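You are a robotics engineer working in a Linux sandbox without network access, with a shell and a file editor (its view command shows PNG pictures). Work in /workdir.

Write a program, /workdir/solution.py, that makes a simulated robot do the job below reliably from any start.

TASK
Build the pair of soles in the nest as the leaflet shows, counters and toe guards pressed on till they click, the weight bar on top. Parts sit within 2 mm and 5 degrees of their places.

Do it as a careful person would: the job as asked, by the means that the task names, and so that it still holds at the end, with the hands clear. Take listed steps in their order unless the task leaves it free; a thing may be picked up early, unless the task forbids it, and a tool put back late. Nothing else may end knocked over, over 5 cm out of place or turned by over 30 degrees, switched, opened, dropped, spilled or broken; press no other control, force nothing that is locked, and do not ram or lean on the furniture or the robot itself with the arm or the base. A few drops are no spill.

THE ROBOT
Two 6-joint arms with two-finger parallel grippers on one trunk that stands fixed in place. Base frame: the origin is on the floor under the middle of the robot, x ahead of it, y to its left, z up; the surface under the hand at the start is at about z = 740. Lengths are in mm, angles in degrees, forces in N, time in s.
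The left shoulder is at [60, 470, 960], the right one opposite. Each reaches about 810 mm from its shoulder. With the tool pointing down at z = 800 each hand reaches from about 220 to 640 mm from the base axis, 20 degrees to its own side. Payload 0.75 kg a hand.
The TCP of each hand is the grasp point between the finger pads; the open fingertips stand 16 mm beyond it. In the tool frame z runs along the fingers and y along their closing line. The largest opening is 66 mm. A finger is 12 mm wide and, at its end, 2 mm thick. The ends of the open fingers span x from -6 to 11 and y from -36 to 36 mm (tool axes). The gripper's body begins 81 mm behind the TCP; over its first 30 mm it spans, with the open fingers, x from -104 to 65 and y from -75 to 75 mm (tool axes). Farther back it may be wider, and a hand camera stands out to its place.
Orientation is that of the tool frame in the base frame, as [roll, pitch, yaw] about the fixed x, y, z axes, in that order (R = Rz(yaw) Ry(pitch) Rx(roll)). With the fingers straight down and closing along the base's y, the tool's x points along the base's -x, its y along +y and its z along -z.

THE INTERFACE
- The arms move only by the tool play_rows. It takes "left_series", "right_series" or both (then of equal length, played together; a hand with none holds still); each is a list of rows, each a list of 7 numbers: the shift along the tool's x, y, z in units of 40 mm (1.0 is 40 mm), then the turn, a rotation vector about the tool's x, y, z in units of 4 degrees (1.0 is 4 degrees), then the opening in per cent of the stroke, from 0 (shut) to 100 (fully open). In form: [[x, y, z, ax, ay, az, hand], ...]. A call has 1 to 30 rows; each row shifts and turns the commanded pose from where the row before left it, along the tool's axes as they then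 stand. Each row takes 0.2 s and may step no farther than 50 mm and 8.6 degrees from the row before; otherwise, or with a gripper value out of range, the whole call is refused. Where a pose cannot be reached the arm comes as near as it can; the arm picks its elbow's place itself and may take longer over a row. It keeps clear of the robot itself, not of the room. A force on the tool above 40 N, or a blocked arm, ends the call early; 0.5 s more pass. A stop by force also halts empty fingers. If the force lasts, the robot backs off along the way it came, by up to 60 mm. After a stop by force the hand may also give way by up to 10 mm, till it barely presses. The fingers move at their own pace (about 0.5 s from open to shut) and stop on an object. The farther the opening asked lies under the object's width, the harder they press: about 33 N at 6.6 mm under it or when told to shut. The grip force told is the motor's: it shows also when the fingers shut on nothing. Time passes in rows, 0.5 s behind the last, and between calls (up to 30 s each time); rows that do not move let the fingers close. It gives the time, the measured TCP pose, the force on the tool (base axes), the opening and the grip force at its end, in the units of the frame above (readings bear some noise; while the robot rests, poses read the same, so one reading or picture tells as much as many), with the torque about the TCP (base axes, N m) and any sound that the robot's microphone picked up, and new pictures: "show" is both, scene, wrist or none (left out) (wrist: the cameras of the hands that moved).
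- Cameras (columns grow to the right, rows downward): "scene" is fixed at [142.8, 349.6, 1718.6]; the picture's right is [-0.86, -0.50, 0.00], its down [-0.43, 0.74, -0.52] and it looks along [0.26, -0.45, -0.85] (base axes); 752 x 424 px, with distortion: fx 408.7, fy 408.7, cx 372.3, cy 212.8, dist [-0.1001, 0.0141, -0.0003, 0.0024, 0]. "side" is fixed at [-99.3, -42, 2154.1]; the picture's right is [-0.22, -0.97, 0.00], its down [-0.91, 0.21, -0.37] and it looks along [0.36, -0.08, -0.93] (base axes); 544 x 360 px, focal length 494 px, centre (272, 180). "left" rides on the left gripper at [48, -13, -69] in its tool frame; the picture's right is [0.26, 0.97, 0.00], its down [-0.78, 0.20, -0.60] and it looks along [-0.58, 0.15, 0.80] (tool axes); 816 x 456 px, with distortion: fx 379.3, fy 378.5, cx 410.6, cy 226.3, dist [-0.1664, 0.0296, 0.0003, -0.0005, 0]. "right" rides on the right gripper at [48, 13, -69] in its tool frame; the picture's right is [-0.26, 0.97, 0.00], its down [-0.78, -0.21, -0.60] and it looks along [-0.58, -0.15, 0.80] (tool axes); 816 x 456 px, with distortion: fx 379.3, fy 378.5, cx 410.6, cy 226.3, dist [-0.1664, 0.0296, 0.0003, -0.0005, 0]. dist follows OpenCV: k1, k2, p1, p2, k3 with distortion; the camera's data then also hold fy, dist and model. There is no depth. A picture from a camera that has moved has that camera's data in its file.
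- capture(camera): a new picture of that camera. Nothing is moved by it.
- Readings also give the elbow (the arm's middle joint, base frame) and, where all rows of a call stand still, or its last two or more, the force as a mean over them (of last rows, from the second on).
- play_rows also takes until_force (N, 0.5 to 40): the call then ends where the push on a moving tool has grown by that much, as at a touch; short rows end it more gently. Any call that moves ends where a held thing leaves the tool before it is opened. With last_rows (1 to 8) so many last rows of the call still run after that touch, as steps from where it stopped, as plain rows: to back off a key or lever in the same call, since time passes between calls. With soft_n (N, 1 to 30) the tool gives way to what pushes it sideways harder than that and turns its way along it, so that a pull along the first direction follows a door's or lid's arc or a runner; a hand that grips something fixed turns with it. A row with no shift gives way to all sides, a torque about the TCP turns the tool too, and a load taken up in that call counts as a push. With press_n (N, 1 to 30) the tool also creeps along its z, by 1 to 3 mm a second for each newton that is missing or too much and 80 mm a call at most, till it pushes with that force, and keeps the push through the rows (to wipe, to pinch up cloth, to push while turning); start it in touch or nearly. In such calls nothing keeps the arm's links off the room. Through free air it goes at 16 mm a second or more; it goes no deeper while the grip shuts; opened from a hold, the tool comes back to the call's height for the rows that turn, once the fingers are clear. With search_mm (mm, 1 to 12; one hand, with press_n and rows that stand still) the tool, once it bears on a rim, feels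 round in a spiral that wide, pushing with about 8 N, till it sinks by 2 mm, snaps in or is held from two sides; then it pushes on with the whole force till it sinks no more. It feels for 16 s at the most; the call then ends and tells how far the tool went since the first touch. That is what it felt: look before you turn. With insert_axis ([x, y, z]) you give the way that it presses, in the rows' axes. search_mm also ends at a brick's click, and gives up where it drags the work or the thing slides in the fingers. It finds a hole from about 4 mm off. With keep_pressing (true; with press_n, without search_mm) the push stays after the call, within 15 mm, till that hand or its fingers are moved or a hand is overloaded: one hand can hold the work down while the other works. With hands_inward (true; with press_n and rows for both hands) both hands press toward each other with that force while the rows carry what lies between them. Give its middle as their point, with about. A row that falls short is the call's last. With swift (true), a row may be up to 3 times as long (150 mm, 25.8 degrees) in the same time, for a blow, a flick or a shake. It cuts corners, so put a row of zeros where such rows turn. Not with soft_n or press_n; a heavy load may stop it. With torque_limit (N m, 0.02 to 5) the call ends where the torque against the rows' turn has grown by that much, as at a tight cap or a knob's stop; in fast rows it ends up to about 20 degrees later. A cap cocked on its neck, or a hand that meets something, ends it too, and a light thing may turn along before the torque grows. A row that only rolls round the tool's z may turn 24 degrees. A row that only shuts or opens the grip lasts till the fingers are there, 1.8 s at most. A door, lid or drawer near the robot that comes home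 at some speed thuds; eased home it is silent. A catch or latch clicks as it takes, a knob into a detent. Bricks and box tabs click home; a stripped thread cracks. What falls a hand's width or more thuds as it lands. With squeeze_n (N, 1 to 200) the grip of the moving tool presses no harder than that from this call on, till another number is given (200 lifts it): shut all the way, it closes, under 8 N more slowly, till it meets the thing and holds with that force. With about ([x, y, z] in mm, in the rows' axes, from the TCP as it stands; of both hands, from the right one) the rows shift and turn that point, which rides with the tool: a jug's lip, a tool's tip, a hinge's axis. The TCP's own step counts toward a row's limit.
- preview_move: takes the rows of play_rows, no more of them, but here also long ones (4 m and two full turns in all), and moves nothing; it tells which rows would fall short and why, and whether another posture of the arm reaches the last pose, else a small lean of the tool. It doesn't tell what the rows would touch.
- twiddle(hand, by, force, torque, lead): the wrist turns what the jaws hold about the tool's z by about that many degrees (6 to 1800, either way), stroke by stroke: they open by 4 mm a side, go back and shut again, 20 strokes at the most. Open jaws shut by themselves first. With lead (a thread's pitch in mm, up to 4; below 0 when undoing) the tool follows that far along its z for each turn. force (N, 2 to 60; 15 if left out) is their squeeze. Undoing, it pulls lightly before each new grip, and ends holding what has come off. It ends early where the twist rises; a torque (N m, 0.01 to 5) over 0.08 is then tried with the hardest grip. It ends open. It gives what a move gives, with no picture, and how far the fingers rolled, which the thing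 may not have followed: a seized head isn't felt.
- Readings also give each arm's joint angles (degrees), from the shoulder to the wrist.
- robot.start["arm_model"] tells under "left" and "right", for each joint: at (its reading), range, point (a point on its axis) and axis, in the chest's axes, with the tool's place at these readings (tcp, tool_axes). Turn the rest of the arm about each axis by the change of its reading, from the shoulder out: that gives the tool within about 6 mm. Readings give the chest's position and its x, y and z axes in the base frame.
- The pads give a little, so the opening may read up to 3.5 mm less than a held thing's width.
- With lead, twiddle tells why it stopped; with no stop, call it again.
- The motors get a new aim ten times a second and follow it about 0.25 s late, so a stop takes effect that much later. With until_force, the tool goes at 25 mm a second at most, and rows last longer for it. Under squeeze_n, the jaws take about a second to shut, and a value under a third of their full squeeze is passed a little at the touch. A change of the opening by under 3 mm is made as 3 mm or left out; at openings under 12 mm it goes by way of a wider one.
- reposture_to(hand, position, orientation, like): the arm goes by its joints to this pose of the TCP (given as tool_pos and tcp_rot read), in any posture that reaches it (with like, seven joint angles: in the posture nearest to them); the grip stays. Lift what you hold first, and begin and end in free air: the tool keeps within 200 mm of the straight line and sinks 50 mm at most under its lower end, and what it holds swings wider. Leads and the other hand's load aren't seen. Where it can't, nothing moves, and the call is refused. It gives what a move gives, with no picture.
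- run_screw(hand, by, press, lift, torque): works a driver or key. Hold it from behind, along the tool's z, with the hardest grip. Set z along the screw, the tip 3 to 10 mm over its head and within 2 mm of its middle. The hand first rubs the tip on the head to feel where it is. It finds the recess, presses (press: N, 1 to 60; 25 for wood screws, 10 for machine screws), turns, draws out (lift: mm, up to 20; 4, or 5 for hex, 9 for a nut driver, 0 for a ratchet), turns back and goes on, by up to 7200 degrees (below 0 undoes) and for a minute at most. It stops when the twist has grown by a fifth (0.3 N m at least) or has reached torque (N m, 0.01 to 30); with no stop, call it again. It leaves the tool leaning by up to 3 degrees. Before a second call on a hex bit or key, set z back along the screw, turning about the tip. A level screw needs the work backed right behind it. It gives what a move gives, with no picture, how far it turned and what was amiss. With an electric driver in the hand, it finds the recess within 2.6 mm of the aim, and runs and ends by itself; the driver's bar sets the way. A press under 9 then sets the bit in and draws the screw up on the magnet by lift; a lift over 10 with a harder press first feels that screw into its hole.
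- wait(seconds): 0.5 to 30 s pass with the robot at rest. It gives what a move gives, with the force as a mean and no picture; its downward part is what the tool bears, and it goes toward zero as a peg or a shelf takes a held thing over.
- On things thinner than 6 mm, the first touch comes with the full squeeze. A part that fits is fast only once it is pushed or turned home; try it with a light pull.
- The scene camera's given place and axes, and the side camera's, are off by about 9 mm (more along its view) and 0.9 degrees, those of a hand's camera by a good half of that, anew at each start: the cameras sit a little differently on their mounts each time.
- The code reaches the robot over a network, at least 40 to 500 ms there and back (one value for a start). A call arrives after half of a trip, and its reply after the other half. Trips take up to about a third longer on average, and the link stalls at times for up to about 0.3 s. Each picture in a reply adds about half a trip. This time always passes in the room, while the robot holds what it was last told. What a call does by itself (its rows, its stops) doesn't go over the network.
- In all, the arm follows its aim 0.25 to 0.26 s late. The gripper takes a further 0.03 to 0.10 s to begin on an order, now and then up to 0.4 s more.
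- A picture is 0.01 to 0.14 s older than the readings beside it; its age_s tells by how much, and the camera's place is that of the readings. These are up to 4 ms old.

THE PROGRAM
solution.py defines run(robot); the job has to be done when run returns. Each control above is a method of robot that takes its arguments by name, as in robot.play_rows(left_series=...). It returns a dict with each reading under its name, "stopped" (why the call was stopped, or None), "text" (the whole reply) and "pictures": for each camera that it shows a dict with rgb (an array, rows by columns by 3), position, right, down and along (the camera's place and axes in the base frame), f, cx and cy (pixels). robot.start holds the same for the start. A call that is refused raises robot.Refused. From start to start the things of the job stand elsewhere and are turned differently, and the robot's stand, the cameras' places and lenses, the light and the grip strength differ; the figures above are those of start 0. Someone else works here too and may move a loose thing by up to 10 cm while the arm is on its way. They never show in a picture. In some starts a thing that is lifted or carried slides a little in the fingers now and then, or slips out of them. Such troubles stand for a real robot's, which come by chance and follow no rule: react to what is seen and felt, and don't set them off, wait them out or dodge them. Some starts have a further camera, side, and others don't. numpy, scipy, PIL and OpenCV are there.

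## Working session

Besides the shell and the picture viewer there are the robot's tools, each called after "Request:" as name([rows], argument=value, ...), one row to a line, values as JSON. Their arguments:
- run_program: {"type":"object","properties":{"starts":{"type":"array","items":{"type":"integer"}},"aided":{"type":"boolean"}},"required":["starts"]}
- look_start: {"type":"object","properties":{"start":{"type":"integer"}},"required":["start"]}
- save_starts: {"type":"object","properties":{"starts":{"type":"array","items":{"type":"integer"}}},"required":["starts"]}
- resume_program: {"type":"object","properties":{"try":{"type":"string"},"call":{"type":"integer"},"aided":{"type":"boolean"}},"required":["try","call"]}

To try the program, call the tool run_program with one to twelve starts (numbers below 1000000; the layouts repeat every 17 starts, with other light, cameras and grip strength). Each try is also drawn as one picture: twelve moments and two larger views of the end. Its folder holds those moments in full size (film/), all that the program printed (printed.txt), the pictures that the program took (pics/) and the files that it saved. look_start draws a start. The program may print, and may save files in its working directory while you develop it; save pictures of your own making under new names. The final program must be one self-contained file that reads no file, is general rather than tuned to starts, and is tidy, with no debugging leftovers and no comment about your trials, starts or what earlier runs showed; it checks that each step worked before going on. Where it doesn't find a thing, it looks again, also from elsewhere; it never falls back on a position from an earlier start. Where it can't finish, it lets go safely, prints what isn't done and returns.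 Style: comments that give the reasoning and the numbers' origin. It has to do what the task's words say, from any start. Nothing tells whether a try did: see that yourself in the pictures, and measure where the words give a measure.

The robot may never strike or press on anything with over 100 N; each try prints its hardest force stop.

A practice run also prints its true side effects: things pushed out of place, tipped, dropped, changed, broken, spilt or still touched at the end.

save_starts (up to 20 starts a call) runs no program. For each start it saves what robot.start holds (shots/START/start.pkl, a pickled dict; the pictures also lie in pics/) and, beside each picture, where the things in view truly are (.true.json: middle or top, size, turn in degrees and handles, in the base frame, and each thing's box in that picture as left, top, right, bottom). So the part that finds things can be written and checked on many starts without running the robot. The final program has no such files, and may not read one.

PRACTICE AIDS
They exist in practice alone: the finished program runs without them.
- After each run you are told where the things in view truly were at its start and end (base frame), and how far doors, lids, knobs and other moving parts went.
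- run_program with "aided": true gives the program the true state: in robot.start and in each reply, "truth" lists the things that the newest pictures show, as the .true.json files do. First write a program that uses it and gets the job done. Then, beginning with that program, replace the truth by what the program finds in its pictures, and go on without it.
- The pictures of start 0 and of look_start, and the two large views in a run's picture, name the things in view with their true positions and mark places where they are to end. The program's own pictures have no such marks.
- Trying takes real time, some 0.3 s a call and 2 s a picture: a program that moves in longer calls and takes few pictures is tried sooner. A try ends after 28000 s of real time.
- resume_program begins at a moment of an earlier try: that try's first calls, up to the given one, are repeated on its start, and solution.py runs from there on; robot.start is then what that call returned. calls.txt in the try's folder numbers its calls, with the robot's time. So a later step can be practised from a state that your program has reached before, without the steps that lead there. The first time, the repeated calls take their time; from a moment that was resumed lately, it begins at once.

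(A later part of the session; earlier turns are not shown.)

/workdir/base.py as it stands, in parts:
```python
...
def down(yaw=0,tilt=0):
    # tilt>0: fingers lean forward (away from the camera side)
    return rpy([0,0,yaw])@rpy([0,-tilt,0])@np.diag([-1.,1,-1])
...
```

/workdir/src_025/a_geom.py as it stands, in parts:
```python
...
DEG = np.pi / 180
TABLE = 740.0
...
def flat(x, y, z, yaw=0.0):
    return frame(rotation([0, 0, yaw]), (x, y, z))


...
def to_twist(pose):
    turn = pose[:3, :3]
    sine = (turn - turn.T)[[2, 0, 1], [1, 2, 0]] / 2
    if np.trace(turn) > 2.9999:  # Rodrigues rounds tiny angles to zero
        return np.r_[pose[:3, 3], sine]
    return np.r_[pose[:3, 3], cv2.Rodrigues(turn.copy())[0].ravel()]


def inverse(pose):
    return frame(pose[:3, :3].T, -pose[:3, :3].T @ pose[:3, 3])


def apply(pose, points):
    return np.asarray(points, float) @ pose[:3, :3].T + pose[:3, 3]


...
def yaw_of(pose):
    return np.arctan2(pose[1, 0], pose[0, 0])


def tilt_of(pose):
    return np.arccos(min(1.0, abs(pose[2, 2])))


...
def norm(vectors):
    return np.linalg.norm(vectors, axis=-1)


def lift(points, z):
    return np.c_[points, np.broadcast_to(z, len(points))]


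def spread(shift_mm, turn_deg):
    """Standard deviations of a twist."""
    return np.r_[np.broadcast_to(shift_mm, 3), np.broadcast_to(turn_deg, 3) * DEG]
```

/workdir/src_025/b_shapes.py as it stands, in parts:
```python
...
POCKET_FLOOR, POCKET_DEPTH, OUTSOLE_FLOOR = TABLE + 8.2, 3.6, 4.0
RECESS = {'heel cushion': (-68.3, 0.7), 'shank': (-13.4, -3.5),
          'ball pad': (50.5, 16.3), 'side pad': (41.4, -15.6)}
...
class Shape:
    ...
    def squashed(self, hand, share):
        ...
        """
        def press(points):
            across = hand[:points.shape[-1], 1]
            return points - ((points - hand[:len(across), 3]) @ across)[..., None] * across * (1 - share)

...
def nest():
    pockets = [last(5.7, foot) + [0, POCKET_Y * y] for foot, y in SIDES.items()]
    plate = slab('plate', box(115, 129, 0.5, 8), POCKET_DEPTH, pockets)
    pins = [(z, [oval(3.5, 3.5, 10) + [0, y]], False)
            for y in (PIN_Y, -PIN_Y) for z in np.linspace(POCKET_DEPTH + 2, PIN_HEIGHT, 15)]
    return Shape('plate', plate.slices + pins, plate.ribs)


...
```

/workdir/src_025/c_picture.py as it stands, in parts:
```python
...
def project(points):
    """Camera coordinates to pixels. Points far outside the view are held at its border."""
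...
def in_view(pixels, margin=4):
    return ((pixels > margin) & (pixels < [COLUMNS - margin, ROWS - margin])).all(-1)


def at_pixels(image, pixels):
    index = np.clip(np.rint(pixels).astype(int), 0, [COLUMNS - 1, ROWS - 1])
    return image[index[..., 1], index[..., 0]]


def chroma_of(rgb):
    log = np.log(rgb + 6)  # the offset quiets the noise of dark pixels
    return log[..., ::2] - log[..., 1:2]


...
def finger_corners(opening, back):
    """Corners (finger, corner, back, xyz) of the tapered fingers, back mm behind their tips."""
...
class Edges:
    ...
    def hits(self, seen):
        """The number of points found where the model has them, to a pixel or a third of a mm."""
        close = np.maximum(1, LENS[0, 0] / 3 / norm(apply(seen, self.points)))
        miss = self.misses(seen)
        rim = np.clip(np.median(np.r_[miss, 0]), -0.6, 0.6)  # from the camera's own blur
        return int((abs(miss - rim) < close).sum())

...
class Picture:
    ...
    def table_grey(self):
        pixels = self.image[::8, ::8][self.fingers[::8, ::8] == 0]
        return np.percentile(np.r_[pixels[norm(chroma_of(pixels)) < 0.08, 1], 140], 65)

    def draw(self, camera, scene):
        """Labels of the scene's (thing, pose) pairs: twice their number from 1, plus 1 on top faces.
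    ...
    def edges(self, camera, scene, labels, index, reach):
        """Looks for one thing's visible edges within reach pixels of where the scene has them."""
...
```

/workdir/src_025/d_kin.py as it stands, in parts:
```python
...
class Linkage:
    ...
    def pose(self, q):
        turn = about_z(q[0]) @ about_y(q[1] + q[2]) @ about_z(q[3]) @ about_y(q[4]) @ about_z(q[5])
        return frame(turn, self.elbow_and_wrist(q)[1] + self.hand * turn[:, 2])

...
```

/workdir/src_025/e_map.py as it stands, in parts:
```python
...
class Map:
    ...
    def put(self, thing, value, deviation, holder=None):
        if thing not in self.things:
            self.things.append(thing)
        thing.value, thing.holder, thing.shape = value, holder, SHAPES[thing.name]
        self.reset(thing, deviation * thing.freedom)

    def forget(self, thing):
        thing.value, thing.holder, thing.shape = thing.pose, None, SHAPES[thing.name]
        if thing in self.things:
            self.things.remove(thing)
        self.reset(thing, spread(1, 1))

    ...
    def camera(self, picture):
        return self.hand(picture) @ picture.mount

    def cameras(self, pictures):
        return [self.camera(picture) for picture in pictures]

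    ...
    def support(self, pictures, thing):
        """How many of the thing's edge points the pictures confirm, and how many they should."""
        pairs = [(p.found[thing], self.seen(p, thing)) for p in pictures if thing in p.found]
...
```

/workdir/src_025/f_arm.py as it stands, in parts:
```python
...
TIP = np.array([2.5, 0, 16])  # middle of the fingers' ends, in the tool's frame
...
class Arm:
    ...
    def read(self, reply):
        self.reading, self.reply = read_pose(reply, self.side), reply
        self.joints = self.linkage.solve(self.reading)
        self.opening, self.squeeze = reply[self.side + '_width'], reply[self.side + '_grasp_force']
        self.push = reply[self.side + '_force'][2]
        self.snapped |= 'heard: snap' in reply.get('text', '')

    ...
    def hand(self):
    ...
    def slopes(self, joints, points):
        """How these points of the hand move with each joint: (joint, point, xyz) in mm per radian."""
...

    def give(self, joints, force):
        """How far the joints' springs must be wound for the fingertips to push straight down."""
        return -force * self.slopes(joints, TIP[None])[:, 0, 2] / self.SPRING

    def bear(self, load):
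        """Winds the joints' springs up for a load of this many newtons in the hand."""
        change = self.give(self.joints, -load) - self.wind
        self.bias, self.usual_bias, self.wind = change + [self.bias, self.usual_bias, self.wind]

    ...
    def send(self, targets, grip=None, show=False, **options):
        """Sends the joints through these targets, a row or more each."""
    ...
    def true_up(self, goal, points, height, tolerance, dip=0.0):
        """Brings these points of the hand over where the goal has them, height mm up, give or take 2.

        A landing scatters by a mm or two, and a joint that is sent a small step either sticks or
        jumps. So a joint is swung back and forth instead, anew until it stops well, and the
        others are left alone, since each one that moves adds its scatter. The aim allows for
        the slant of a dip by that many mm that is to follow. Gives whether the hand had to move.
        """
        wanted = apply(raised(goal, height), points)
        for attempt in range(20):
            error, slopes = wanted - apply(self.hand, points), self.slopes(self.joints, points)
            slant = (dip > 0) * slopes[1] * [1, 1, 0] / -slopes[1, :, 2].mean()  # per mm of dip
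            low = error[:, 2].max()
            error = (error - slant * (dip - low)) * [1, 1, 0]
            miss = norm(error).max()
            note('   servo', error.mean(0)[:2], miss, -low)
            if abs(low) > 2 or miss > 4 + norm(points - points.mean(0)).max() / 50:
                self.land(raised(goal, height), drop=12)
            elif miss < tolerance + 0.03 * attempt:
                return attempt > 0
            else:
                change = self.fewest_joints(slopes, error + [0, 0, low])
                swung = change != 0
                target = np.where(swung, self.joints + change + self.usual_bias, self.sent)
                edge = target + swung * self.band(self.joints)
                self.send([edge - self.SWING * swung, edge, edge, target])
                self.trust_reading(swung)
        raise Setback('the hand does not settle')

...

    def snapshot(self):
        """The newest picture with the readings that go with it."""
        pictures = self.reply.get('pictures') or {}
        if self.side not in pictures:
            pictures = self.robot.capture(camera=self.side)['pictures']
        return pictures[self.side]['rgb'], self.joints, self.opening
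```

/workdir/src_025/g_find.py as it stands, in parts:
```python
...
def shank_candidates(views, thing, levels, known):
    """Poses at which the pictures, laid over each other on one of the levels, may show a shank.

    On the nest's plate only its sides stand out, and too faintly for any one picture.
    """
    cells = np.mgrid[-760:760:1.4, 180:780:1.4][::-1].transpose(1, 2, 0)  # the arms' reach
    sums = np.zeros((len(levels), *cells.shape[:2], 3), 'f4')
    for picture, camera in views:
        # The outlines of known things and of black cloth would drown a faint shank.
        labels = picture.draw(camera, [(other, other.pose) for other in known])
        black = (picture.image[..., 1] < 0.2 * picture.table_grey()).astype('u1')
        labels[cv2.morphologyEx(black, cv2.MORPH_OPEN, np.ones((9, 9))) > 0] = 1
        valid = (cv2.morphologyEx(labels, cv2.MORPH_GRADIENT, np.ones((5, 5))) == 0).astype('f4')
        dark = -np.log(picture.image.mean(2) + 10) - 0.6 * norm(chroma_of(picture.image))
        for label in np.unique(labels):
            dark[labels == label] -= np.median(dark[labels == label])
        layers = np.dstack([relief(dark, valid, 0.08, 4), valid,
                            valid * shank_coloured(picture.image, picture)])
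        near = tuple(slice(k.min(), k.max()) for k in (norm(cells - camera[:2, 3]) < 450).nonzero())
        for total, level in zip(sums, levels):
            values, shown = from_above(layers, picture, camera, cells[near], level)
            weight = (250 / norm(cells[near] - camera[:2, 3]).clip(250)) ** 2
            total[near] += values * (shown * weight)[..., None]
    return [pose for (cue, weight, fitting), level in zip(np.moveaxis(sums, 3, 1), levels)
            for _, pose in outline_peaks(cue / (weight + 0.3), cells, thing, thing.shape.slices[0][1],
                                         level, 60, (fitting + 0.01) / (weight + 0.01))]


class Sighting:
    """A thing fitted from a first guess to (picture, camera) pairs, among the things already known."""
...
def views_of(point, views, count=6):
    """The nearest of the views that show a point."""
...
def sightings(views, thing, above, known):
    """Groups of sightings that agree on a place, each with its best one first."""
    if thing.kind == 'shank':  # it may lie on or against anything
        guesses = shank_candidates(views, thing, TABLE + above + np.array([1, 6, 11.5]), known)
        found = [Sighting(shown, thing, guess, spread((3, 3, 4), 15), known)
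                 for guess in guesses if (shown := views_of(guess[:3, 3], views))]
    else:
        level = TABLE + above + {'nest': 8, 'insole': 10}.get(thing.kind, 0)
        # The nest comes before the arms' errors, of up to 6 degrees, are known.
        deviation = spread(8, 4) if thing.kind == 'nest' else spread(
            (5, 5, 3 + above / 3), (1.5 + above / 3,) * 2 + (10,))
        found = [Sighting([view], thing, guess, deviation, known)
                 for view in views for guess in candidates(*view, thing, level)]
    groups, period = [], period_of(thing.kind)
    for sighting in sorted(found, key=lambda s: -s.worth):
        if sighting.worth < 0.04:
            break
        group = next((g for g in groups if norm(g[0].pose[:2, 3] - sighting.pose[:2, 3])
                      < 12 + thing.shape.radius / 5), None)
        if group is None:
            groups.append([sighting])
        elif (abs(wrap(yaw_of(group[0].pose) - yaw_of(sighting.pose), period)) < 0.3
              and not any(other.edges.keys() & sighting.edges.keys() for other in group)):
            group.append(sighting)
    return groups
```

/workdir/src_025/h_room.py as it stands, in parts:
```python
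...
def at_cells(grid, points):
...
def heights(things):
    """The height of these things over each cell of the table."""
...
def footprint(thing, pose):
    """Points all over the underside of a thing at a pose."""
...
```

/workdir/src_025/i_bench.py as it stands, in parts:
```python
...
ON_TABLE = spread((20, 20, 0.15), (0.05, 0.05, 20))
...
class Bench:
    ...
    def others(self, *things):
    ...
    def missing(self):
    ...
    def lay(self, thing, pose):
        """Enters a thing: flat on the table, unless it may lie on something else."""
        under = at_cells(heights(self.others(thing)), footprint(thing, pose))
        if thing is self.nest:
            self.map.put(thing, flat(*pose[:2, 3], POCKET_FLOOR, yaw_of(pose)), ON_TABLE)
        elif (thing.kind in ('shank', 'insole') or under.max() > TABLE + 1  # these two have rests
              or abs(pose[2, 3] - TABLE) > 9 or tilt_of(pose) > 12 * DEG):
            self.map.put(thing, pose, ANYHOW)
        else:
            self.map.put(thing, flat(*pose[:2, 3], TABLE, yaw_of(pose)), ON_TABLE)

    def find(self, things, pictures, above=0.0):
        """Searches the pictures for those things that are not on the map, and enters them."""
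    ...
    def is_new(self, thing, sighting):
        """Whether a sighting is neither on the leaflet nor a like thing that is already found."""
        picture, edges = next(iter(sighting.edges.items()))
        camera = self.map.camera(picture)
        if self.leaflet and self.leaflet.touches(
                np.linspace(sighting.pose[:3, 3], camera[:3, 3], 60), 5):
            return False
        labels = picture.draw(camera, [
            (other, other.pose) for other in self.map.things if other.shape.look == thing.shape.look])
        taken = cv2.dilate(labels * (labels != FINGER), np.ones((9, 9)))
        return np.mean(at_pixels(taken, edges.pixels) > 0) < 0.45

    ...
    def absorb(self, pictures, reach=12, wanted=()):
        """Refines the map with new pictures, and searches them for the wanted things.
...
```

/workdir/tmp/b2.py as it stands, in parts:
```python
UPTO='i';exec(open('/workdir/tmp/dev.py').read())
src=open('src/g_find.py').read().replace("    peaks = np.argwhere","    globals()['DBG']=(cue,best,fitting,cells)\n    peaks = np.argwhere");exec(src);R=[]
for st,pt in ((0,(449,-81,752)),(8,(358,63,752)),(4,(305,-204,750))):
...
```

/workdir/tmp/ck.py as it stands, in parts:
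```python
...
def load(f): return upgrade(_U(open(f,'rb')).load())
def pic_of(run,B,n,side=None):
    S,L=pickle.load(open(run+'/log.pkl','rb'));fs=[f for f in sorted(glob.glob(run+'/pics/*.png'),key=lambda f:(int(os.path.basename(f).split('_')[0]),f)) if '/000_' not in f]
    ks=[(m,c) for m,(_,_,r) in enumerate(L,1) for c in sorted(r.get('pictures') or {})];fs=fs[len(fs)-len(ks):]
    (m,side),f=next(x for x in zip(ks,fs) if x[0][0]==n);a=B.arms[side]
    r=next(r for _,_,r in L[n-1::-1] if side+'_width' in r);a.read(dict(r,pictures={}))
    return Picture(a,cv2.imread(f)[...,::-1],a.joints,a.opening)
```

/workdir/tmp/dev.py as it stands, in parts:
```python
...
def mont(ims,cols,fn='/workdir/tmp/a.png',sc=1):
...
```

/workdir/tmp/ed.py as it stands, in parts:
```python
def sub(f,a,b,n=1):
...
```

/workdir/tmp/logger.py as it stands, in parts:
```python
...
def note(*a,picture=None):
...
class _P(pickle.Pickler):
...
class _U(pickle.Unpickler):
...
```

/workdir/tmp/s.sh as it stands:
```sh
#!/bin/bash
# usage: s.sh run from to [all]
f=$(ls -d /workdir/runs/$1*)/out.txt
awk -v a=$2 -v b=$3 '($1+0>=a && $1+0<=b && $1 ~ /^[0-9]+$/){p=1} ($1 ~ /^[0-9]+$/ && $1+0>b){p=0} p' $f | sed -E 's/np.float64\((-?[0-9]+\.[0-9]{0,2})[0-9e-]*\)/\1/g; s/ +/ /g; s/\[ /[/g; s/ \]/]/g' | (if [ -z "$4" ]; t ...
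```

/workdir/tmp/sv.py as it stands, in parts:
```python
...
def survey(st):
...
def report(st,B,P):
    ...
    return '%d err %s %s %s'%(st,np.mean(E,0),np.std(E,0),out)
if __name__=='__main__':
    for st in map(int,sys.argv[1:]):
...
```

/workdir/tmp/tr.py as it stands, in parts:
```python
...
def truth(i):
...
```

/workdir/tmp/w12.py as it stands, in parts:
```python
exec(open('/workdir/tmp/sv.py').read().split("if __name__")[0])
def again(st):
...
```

```bash
cd /workdir && python - <<'E'
exec(open('/workdir/tmp/ck.py').read())
for s in range(17):
    B=load(f'/workdir/tmp/ck_S{s}.pkl')
    print(s,'nest',B.nest.pose[:2,3].round(),[(t['centre'],t.get('turn')) for t in truth(s) if t['name']=='shank'],'| map',[(p.pose[:3,3].round(),round(tilt_of(p.pose)/DEG)) for p in B.parts if p.kind=='shank' and p in B.map.things])
print(truth(14)[0])
E
```

```text
0 nest [ 371. -205.] [([449.0, -81.0, 754.0], None), ([465.0, -517.0, 750.0], None)] | map [(array([449., -81., 752.]), 1), (array([ 466., -516.,  748.]), 0)]
1 nest [ 322. -105.] [([680.0, 178.0, 742.0], None), ([503.0, -482.0, 744.0], None)] | map [(array([ 508., -480.,  742.]), 6), (array([678., 181., 740.]), 1)]
2 nest [ 367. -104.] [([317.0, 369.0, 742.0], None), ([591.0, -236.0, 742.0], None)] | map [(array([ 587., -235.,  740.]), 0), (array([313., 370., 740.]), 0)]
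3 nest [ 319. -106.] [([435.0, 157.0, 742.0], None), ([341.0, -262.0, 751.0], None)] | map [(array([434., 156., 740.]), 1), (array([ 340., -262.,  748.]), 6)]
4 nest [318.  -3.] [([558.0, 457.0, 742.0], None), ([305.0, -204.0, 750.0], None)] | map [(array([554., 459., 740.]), 1), (array([ 303., -203.,  748.]), 21)]
5 nest [ 323. -106.] [([559.0, 405.0, 742.0], None), ([545.0, -498.0, 742.0], None)] | map [(array([563., 402., 739.]), 3), (array([ 547., -499.,  740.]), 0)]
6 nest [327.  -2.] [([512.0, 523.0, 742.0], None), ([411.0, -46.0, 753.0], None)] | map [(array([418., -42., 751.]), 6), (array([514., 527., 740.]), 0)]
7 nest [373. -57.] [([488.0, 337.0, 742.0], None), ([291.0, -276.0, 746.0], None)] | map [(array([491., 335., 740.]), 1), (array([ 294., -278.,  744.]), 1)]
8 nest [316. -56.] [([358.0, 63.0, 754.0], None), ([434.0, -483.0, 742.0], None)] | map [(array([354.,  62., 752.]), 0), (array([ 429., -484.,  740.]), 2)]
9 nest [ 320. -156.] [([603.0, 209.0, 742.0], None), ([425.0, -364.0, 742.0], None)] | map [(array([ 424., -366.,  740.]), 2), (array([603., 207., 740.]), 2)]
10 nest [ 317. -153.] [([623.0, 99.0, 742.0], None), ([469.0, -461.0, 742.0], None)] | map [(array([ 466., -459.,  740.]), 2), (array([619., 101., 740.]), 1)]
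11 nest [323. -54.] [([636.0, 282.0, 742.0], None), ([440.0, -202.0, 742.0], None)] | map [(array([ 443., -201.,  740.]), 0), (array([638., 283., 740.]), 1)]
12 nest [368.  47.] [([614.0, 309.0, 742.0], None), ([350.0, -111.0, 742.0], None)] | map [(array([ 348., -109.,  740.]), 3), (array([612., 311., 740.]), 1)]
13 nest [319.  -5.] [([523.0, 279.0, 742.0], None), ([579.0, -318.0, 742.0], None)] | map [(array([522., 279., 740.]), 2), (array([ 578., -317.,  740.]), 1)]
14 nest [ 316. -206.] [([436.0, 186.0, 742.0], None), ([350.0, -302.0, 754.0], None)] | map [(array([433., 184., 740.]), 1), (array([ 346., -303.,  752.]), 3)]
15 nest [ 319. -103.] [([442.0, 74.0, 750.0], None), ([409.0, -191.0, 754.0], None)] | map [(array([441.,  76., 748.]), 19), (array([ 408., -189.,  752.]), 2)]
16 nest [369.  45.] [([462.0, 187.0, 742.0], None), ([651.0, -253.0, 742.0], None)] | map [(array([460., 187., 740.]), 1), (array([ 650., -251.,  740.]), 2)]
{'name': 'left outsole', 'centre': [284.0, 22.0, 745.0], 'size': [78.0, 201.0, 10.0], 'yaw': -91.0, 'tilt': 0, 'foot_top_z': [740.0, 750.0], 'box': [263, 136, 303, 167]}
```

```bash
cd /workdir && cat > tmp/h31.py <<'E'
exec(open('/workdir/tmp/ck.py').read())
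run='/workdir/runs/025_start31'
B=load(sorted(glob.glob(run+'/ck/0040*'))[0])
S,L=pickle.load(open(run+'/log.pkl','rb'))
ns=[m for m,(_,_,r) in enumerate(L,1) if r.get('pictures') and m<=70]
ims=[]
for n in ns:
    p=pic_of(run,B,n);cam=B.map.camera(p)
    g=np.mgrid[50:-50:-.5,50:-50:-.5].transpose(1,2,0)+[346,-303]
    pts=apply(inverse(cam),lift(g.reshape(-1,2),751.8)).reshape(*g.shape[:2],3);px=project(pts).astype('f4')
    if not in_view(px[100,100]) or at_pixels(p.fingers,px[100,100]) or pts[100,100,2]<0 or norm(pts[100,100])>450: continue
    im=cv2.remap(p.image,px[...,0],px[...,1],cv2.INTER_LINEAR);m=np.median(im[80:140,90:140],axis=(0,1))
    im=np.clip(128+np.log(im/m+1e-3)*500,0,255).astype('u1').copy();cv2.putText(im,'%d d%.0f %.0f'%(n,norm(pts[100,100]),m[1]),(2,14),0,.5,(255,255,0),1);ims.append(im)
mont(ims,7,'/workdir/tmp/m.png',1.1)
E
python tmp/h31.py
```

```text
(no output)
```

View /workdir/tmp/m.png

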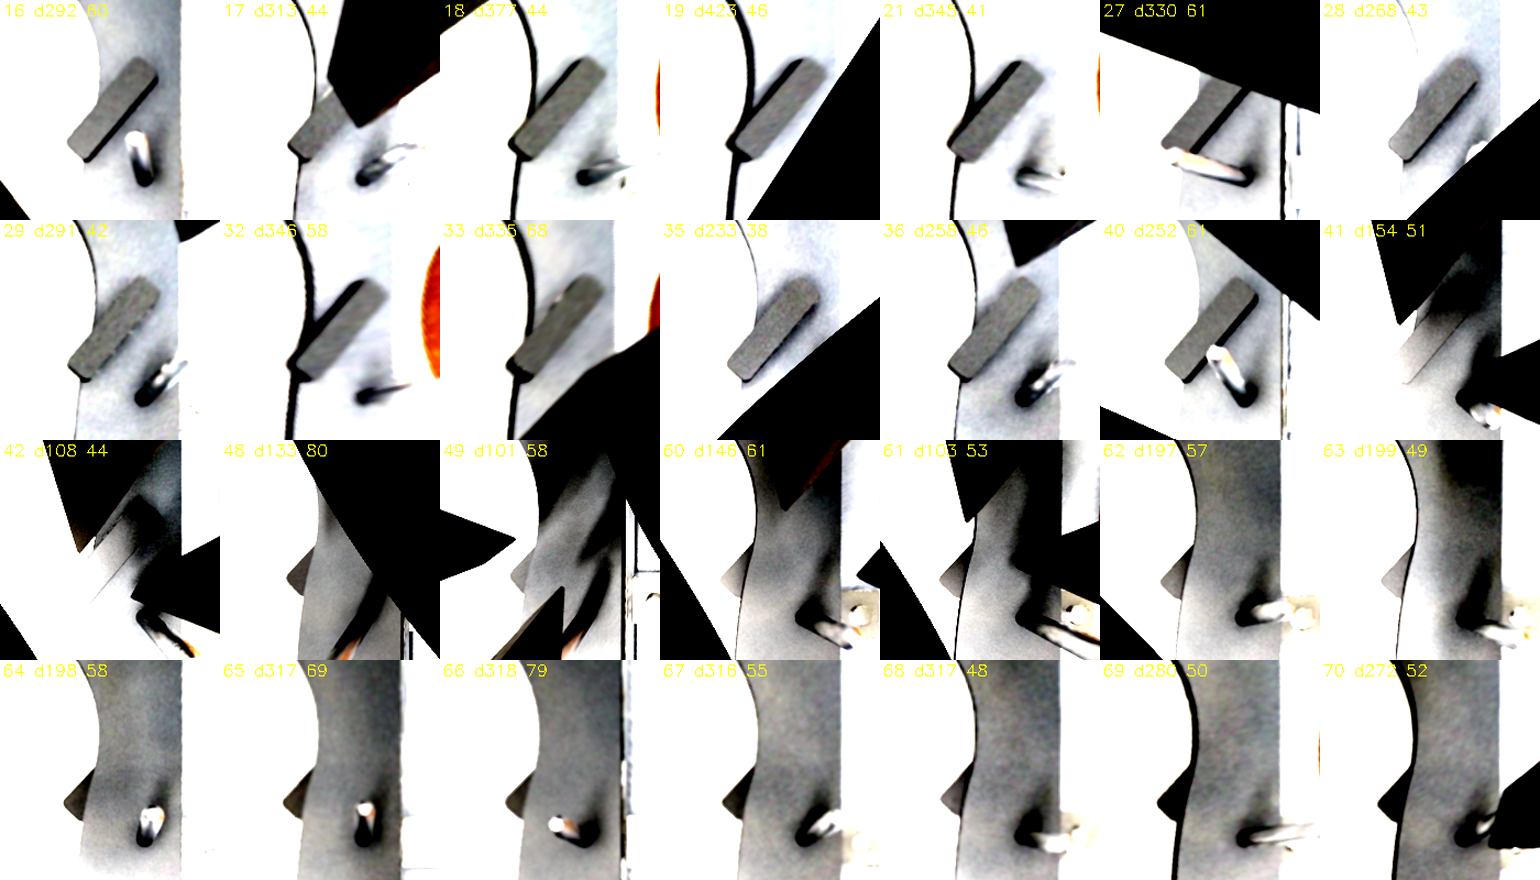

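```bash
cd /workdir && bash tmp/s.sh 025_start31 40 46 all; python tmp/q.py 025_start31 42 46; python - <<'E'
exec(open('/workdir/tmp/ck.py').read())
run='/workdir/runs/025_start31'
B=load(sorted(glob.glob(run+'/ck/0045*'))[0])
t=[p for p in B.parts if p.tried][0];arm,g=t.tried[0]
print(t.pose,tilt_of(t.pose)/DEG,g.tips,g.opening,g.rough,g.hand,g.cost)
S,L=pickle.load(open(run+'/log.pkl','rb'))
for n in (43,44,45):
    arm.read(dict(L[n-1][2],pictures={}));h=arm.hand
    c=finger_corners(arm.opening,[0])[:,:,0].reshape(-1,3)
    print(n,arm.opening);print(apply(inverse(flat(*t.pose[:2,3],751.8,yaw_of(t.pose)))@h,c).T)
E
```

```text
 40 190 hunt shank 2 [345.04 -303.77 753.02]
 40 190 carry shank [345.04 -303.77 753.02] right [440. -380. 740.] 90.0
 41 206 view (24, 33) [-0.19 -0.77 0.29 2.94 -3.73 2.93] [345.67 -303.34 753.39]
 42 208 view (23, 32) [-0.13 0.26 0.3 -0.65 -0.17 -0.08] [345.59 -303.62 753.68]
 42 208 servo [1.73 0.64] 1.86 -0.25
 43 210 servo [-0.4 -0.55] 0.68 -0.29
 45 213 grip 0.0 14.0 24.0 [1.57 0.76 0.19] -0.2
 45 213 SETBACK the fingers did not find it
 46 214 carry shank [345.59 -303.62 753.68] right [440. -380. 740.] 135.0
42 208.3 right 7 pos [355.5, -306.0, 782.4] [176.8, -26.5, 138.0] F [-8.5, -2.4, 0.7] w 24.8 0.0 None
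43 210.2 right 4 pos [357.5, -304.9, 782.4] [176.5, -26.1, 137.9] F [-5.0, -1.3, 1.4] w 24.8 0.0 None
44 211.8 right 5 pos [359.0, -305.0, 772.2] [175.5, -26.4, 138.7] F [2.8, 1.0, 0.2] w 24.8 0.0 None
45 212.9 right 1 pos [358.9, -305.2, 772.1] [175.6, -26.4, 138.6] F [-1.6, -1.0, -0.2] w 0.0 24.0 None
46 214.0 right 1 pos [358.8, -305.5, 772.0] [175.7, -26.3, 138.6] F [-2.6, -1.0, 0.6] w 8.0 0.1 None
[[  -0.76   -0.64   -0.05  345.59]
 [   0.64   -0.76   -0.01 -303.62]
 [  -0.03   -0.04    1.    753.68]
 [   0.      0.      0.      1.  ]] 2.9530933034995743 0.5 25.0 False [[ 0.88 -0.    0.47 -5.93]
 [-0.   -1.   -0.    0.  ]
 [ 0.47  0.   -0.88 16.27]
 [ 0.    0.    0.    1.  ]] 2.4600000000000004
43 24.8
[[  0.64   9.46   9.47   0.65   0.57   9.39   9.39   0.56]
 [ 11.72  11.82  14.07  13.97 -12.87 -12.77 -15.02 -15.12]
 [ 13.48  17.75  17.69  13.42  14.2   18.46  18.53  14.26]]
44 24.8
[[ -0.13   8.66   8.65  -0.14  -0.03   8.75   8.76  -0.03]
 [ 10.49  10.73  12.97  12.74 -14.08 -13.85 -16.1  -16.33]
 [  3.17   7.5    7.39   3.06   4.29   8.62   8.72   4.39]]
45 0.0
[[-0.15  8.64  8.64 -0.15 -0.15  8.64  8.65 -0.14]
 [-1.66 -1.44  0.81  0.59 -1.46 -1.24 -3.49 -3.7 ]
 [ 3.64  7.97  7.87  3.54  3.63  7.96  8.06  3.73]]
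```

```bash
cd /workdir && cat > tmp/h31.py <<'E'
exec(open('/workdir/tmp/sv.py').read().split("if __name__")[0])
B,P=survey('025_start31')
print(report(31,B,P))
with open('/workdir/tmp/ck_T31.pkl','wb') as f: _P(f).dump((B,P))
t=[p for p in B.missing()][0]
views=list(zip(P,B.map.cameras(P)))
gs=shank_candidates(views,t,TABLE+np.array([1,6,11.5]),B.others())
for k,g in enumerate(gs):
    if norm(g[:2,3]-[346,-303])<20:
        sh=views_of(g[:3,3],views);s=Sighting(sh,t,g,spread((3,3,4),15),B.others())
        print(k,g[:3,3],yaw_of(g)/DEG,'->',s.pose[:3,3],tilt_of(s.pose)/DEG,s.hits,[(e.hits(inverse(c)@s.pose),len(e.points),e.expected) for (p,c),e in zip(sh,s.edges.values())],len(t.shape.edge),s.worth)
E
time python tmp/h31.py
```

```text
31 err [-4.8  -1.92 -0.13] [1.18 0.58 0.41] ['MISSING shank']
real	2m34.261s
user	3m15.664s
sys	0m1.491s
```

```bash
cd /workdir && cat > tmp/h31.py <<'E'
exec(open('/workdir/tmp/sv.py').read().split("if __name__")[0])
B,P=_U(open('/workdir/tmp/ck_T31.pkl','rb')).load()
t=[p for p in B.missing()][0]
views=list(zip(P,B.map.cameras(P)))
for p,c in views_of(np.array([346,-303,754.]),views,12):
    px=project(apply(inverse(c),[[346,-303,755.8],[380,-310,751.8]]));rgb=at_pixels(cv2.blur(p.image,(5,5)),px)
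    print(p.side,p.table_grey(),rgb[:,1]/p.table_grey(),chroma_of(rgb).ravel())
op=outline_peaks
def outline_peaks(cue,cells,thing,contours,level,count,fitting=None):
    i=np.unravel_index(norm(cells-[346,-303]).argmin(),cue.shape);sl=np.s_[i[0]-50:i[0]+50,i[1]-50:i[1]+50]
    IM.extend([np.dstack([128+cue[sl]*200]*3),np.dstack([fitting[sl]*255]*3)])
    r=op(cue,cells,thing,contours,level,count,fitting);print(np.array([s for s,_ in r])[[0,5,10,20,40,-1]],[(s,p[:3,3]) for s,p in op(cue[sl],cells[sl],thing,contours,level,3,fitting[sl])]);return r
IM=[]
gs=shank_candidates(views,t,TABLE+np.array([1,6,11.5]),B.others())
mont(IM,6,'/workdir/tmp/m.png',2.5)
E
time python tmp/h31.py
```

```text
right 140.65918 [0.27 0.36] [ 0.02 -0.05  0.02 -0.03]
right 138.10065 [0.43 0.52] [ 0.02 -0.04  0.01 -0.03]
right 147.37088 [0.31 0.4 ] [ 0.02 -0.05  0.01 -0.04]
right 148.19727 [0.28 0.39] [ 0.02 -0.05  0.02 -0.03]
right 132.16905 [0.32 0.41] [ 0.02 -0.05  0.01 -0.04]
right 127.865005 [0.47 0.56] [ 0.02 -0.04  0.01 -0.03]
right 132.41783 [0.33 0.19] [ 0.02 -0.04  0.06 -0.08]
right 145.00732 [0.41 0.19] [ 0.02 -0.04  0.04 -0.05]
left 177.4606 [0.36 0.48] [ 0.01 -0.06  0.01 -0.04]
right 145.6461 [0.27 0.41] [ 0.   -0.06  0.   -0.04]
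left 154.031 [0.37 0.52] [ 0.02 -0.06  0.01 -0.04]
right 133.17966 [0.32 0.45] [ 0.01 -0.05  0.01 -0.04]
[0.41 0.34 0.32 0.32 0.25 0.22] []
[0.32 0.31 0.31 0.29 0.25 0.18] []
[0.34 0.26 0.25 0.22 0.2  0.17] [(np.float32(0.14760947), array([ 345.2, -303.6,  751.5])), (np.float32(0.1066246), array([ 322.8, -306.4,  751.5]))]
real	0m10.380s
user	0m15.672s
sys	0m0.611s
```

View /workdir/tmp/m.png

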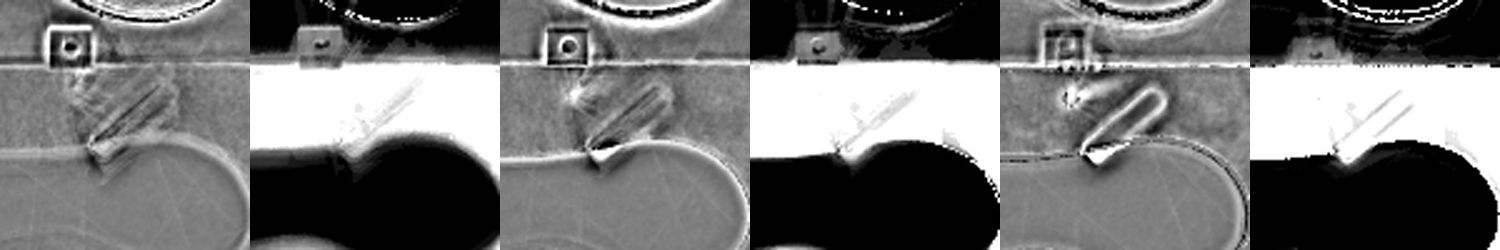

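```bash
cd /workdir && pkill -f mem.txt; cat > tmp/e1.py <<'E'
exec(open('/workdir/tmp/ed.py').read())
# --- arm
sub('f_arm.py',"""        self.push = reply[self.side + '_force'][2]
""","""        self.force, self.torque = (np.array(reply[self.side + name]) for name in ('_force', '_wrist_torque'))
        self.push = self.force[2]
""")
sub('f_arm.py','''    def give(self, joints, force):
        """How far the joints' springs must be wound for the fingertips to push straight down."""
        return -force * self.slopes(joints, TIP[None])[:, 0, 2] / self.SPRING

    def bear(self, load):
        """Winds the joints' springs up for a load of this many newtons in the hand."""
        change = self.give(self.joints, -load) - self.wind
''','''    def winding(self, force, torque=None):
        """How far the joints' springs are wound by a force at the fingertips, or at the TCP with a torque."""
        back = inverse(self.reading)
        twists = np.array([to_twist(back @ self.linkage.pose(self.joints + step))
                           for step in np.eye(6) / 1e4]) * 1e4
        force = back[:3, :3] @ force
        torque = np.cross(TIP, force) if torque is None else back[:3, :3] @ torque * 1000
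        return -twists @ np.r_[force, torque] / self.SPRING

    def bear(self, load):
        """Winds the joints' springs up for a load of this many newtons in the hand."""
        change = self.winding((0, 0, -load)) - self.wind
''')
s=open('/workdir/src/f_arm.py').read();a=s.index('    def press(');b=s.index('    def snapshot(')
open('/workdir/src/f_arm.py','w').write(s[:a]+'''    def press(self, forces):
        """Bears down with these forces, one by one till something snaps, and eases off again.

        Each step goes by the force that is read: far out, a small slip of one joint would else
        make a push sideways that reaches the 40 N at which the robot stops.
        """
        for force in forces:
            self.send([self.sent + self.winding(force) - self.winding(self.force, self.torque)] * 2)
            note('   press', force, self.force, self.torque, self.hand[:3, 3], self.snapped)
            if self.snapped:
                break
        self.aim = self.joints
        self.send([(self.sent + self.aim + self.bias) / 2, self.aim + self.bias])

'''+s[b:])
sub('f_arm.py',"""            low = error[:, 2].max()
""","""            low, uneven = error[:, 2].max(), np.ptp(error[:, 2])
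""")
sub('f_arm.py',"""            if abs(low) > 2 or miss > 4 + norm(points - points.mean(0)).max() / 50:""",
"""            if abs(low) > 2 or uneven > 4 or miss > 4 + norm(points - points.mean(0)).max() / 50:""")
sub('f_arm.py',"note('   servo', error.mean(0)[:2], miss, -low)","note('   servo', error.mean(0)[:2], miss, -low, uneven)")
# --- finding
sub('g_find.py','''    return [pose for (cue, weight, fitting), level in zip(np.moveaxis(sums, 3, 1), levels)
            for _, pose in outline_peaks(cue / (weight + 0.3), cells, thing, thing.shape.slices[0][1],
                                         level, 60, (fitting + 0.01) / (weight + 0.01))]
''','''    on_plate = abs(at_cells(heights(known), cells) - PLATE) < 1  # searched apart, for it is so faint
    return [pose for (cue, weight, fitting), level in zip(np.moveaxis(sums, 3, 1), levels)
            for place, count in [(1, 60)] + [(on_plate, 12)] * bool(abs(level - PLATE) < 1)
            for _, pose in outline_peaks(cue / (weight + 0.3), cells, thing, thing.shape.slices[0][1],
                                         level, count, place * (fitting + 0.01) / (weight + 0.01))]
''')
sub('g_find.py',"TABLE + above + np.array([1, 6, 11.5])","above + np.array([TABLE + 1, TABLE + 6, PLATE])")
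sub('b_shapes.py',"RECESS = {","PLATE = POCKET_FLOOR + POCKET_DEPTH  # the nest's top\nRECESS = {")
sub('i_bench.py','''        """Enters a thing: flat on the table, unless it may lie on something else."""
''','''        """Enters a thing: flat on the table or the nest, unless it may lie on something else."""
''')
sub('i_bench.py','''        elif (thing.kind in ('shank', 'insole') or''','''        elif np.mean(abs(under - PLATE) < 1) > 0.6 and under.max() < PLATE + 1 and abs(pose[2, 3] - PLATE) < 5:
            self.map.put(thing, flat(*pose[:2, 3], PLATE, yaw_of(pose)), ON_TABLE)
        elif (thing.kind in ('shank', 'insole') or''')
sub('i_bench.py','''        """Whether a sighting is neither on the leaflet nor a like thing that is already found."""
''','''        """Whether a sighting is not the leaflet, the side of another thing, or a like one found before."""
''')
sub('i_bench.py','''        labels = picture.draw(camera, [
''','''        underside = footprint(thing, sighting.pose)
        if thing.kind == 'shank' and np.mean(
                at_cells(heights(self.others()), underside) > underside[:, 2] + 4.5) > 0.25:
            return False
        labels = picture.draw(camera, [
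''')
E
python tmp/e1.py; grep -n "give(" src/*.py; cat > tmp/h31.py <<'E'
exec(open('/workdir/tmp/sv.py').read().split("if __name__")[0])
B,P=_U(open('/workdir/tmp/ck_T31.pkl','rb')).load()
t=[p for p in B.missing()][0]
t0=time.time();B.find([t],P);print(t in B.map.things,t.pose[:3,3],B.map.support(P,t),time.time()-t0)
run='/workdir/runs/025_start31'
B=load(sorted(glob.glob(run+'/ck/0072*'))[0]);t=[p for p in B.parts if p.kind=='shank'][1];u=footprint(t,t.pose);print(t.pose[:3,3],tilt_of(t.pose)/DEG,np.percentile(at_cells(heights(B.others(t)),u)-u[:,2],[10,25,50,75,90]))
B.map.forget(t);P=[pic_of(run,B,n) for n in (71,72)];B.absorb(P,wanted=[t]);print(t in B.map.things,t.pose[:3,3])
E
time python tmp/h31.py
```

```text
True [ 344.6  -303.37  751.92] (210, 274) 19.98134469985962
[446.7  -64.14 746.41] 25.561665988778195 [-9.52 -7.65 -6.38  5.16  8.3 ]
True [446.31 -64.14 746.74]
real	0m27.205s
user	0m33.785s
sys	0m0.608s
```

```bash
cd /workdir && python - <<'E'
exec(open('/workdir/tmp/ck.py').read())
for s in range(17):
    B=load(f'/workdir/tmp/ck_S{s}.pkl')
    for p in B.parts:
        if p.kind=='shank' and p.pose[2,3]>741:
            u=footprint(p,p.pose);print(s,p.pose[:3,3],'pitch,roll',np.degrees(np.arcsin(p.pose[2,:2])),np.percentile(at_cells(heights(B.others(p)),u)-u[:,2],[10,50,75,85,95]),[t['tilt'] for t in truth(s) if t['name']=='shank' and norm(t['centre'][:2]-p.pose[:2,3])<20])
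run='/workdir/runs/025_start31'
B=load(sorted(glob.glob(run+'/ck/0072*'))[0]);p=[p for p in B.parts if p.kind=='shank'][1];print(np.degrees(np.arcsin(p.pose[2,:2])))
E
```

```text
0 [449.46 -80.66 751.88] pitch,roll [ 0.03 -0.55] [-11.91  -0.4   -0.38  -0.36  -0.33] [0]
0 [ 466.12 -516.37  748.09] pitch,roll [0.35 0.19] [-8.19 -8.09 -8.06 -8.02 -7.97] [0]
1 [ 508.45 -480.37  742.09] pitch,roll [6.24 1.19] [-3.72 -2.09 -1.4  -0.83  0.01] [5]
3 [ 339.64 -262.33  748.48] pitch,roll [-4.35  4.75] [-9.28 -8.4  -7.75 -7.32 -6.08] [6]
4 [ 303.31 -203.32  748.46] pitch,roll [-18.6    9.69] [-10.42  -7.04  -2.31  -0.91   0.24] [22]
6 [417.81 -42.47 750.6 ] pitch,roll [6.22 1.12] [-3.14 -2.15 -1.1  -0.62 -0.15] [7]
7 [ 294.15 -278.01  743.95] pitch,roll [-0.02  1.26] [-1.14 -1.02 -0.95 -0.92 -0.88] [0]
8 [354.33  62.12 751.99] pitch,roll [-0.29 -0.02] [-11.89  -0.49  -0.47  -0.45  -0.43] [0]
14 [ 345.98 -303.3   751.85] pitch,roll [-0.58  2.66] [-0.69 -0.3  -0.2  -0.13 -0.02] [0]
15 [441.09  76.   747.83] pitch,roll [18.55 -2.26] [-9.6  -7.13 -3.68 -1.08  0.16] [18]
15 [ 407.99 -189.21  751.69] pitch,roll [0.19 1.93] [-3.64 -0.17 -0.08 -0.01  0.08] [0]
[-9.82 23.35]
```

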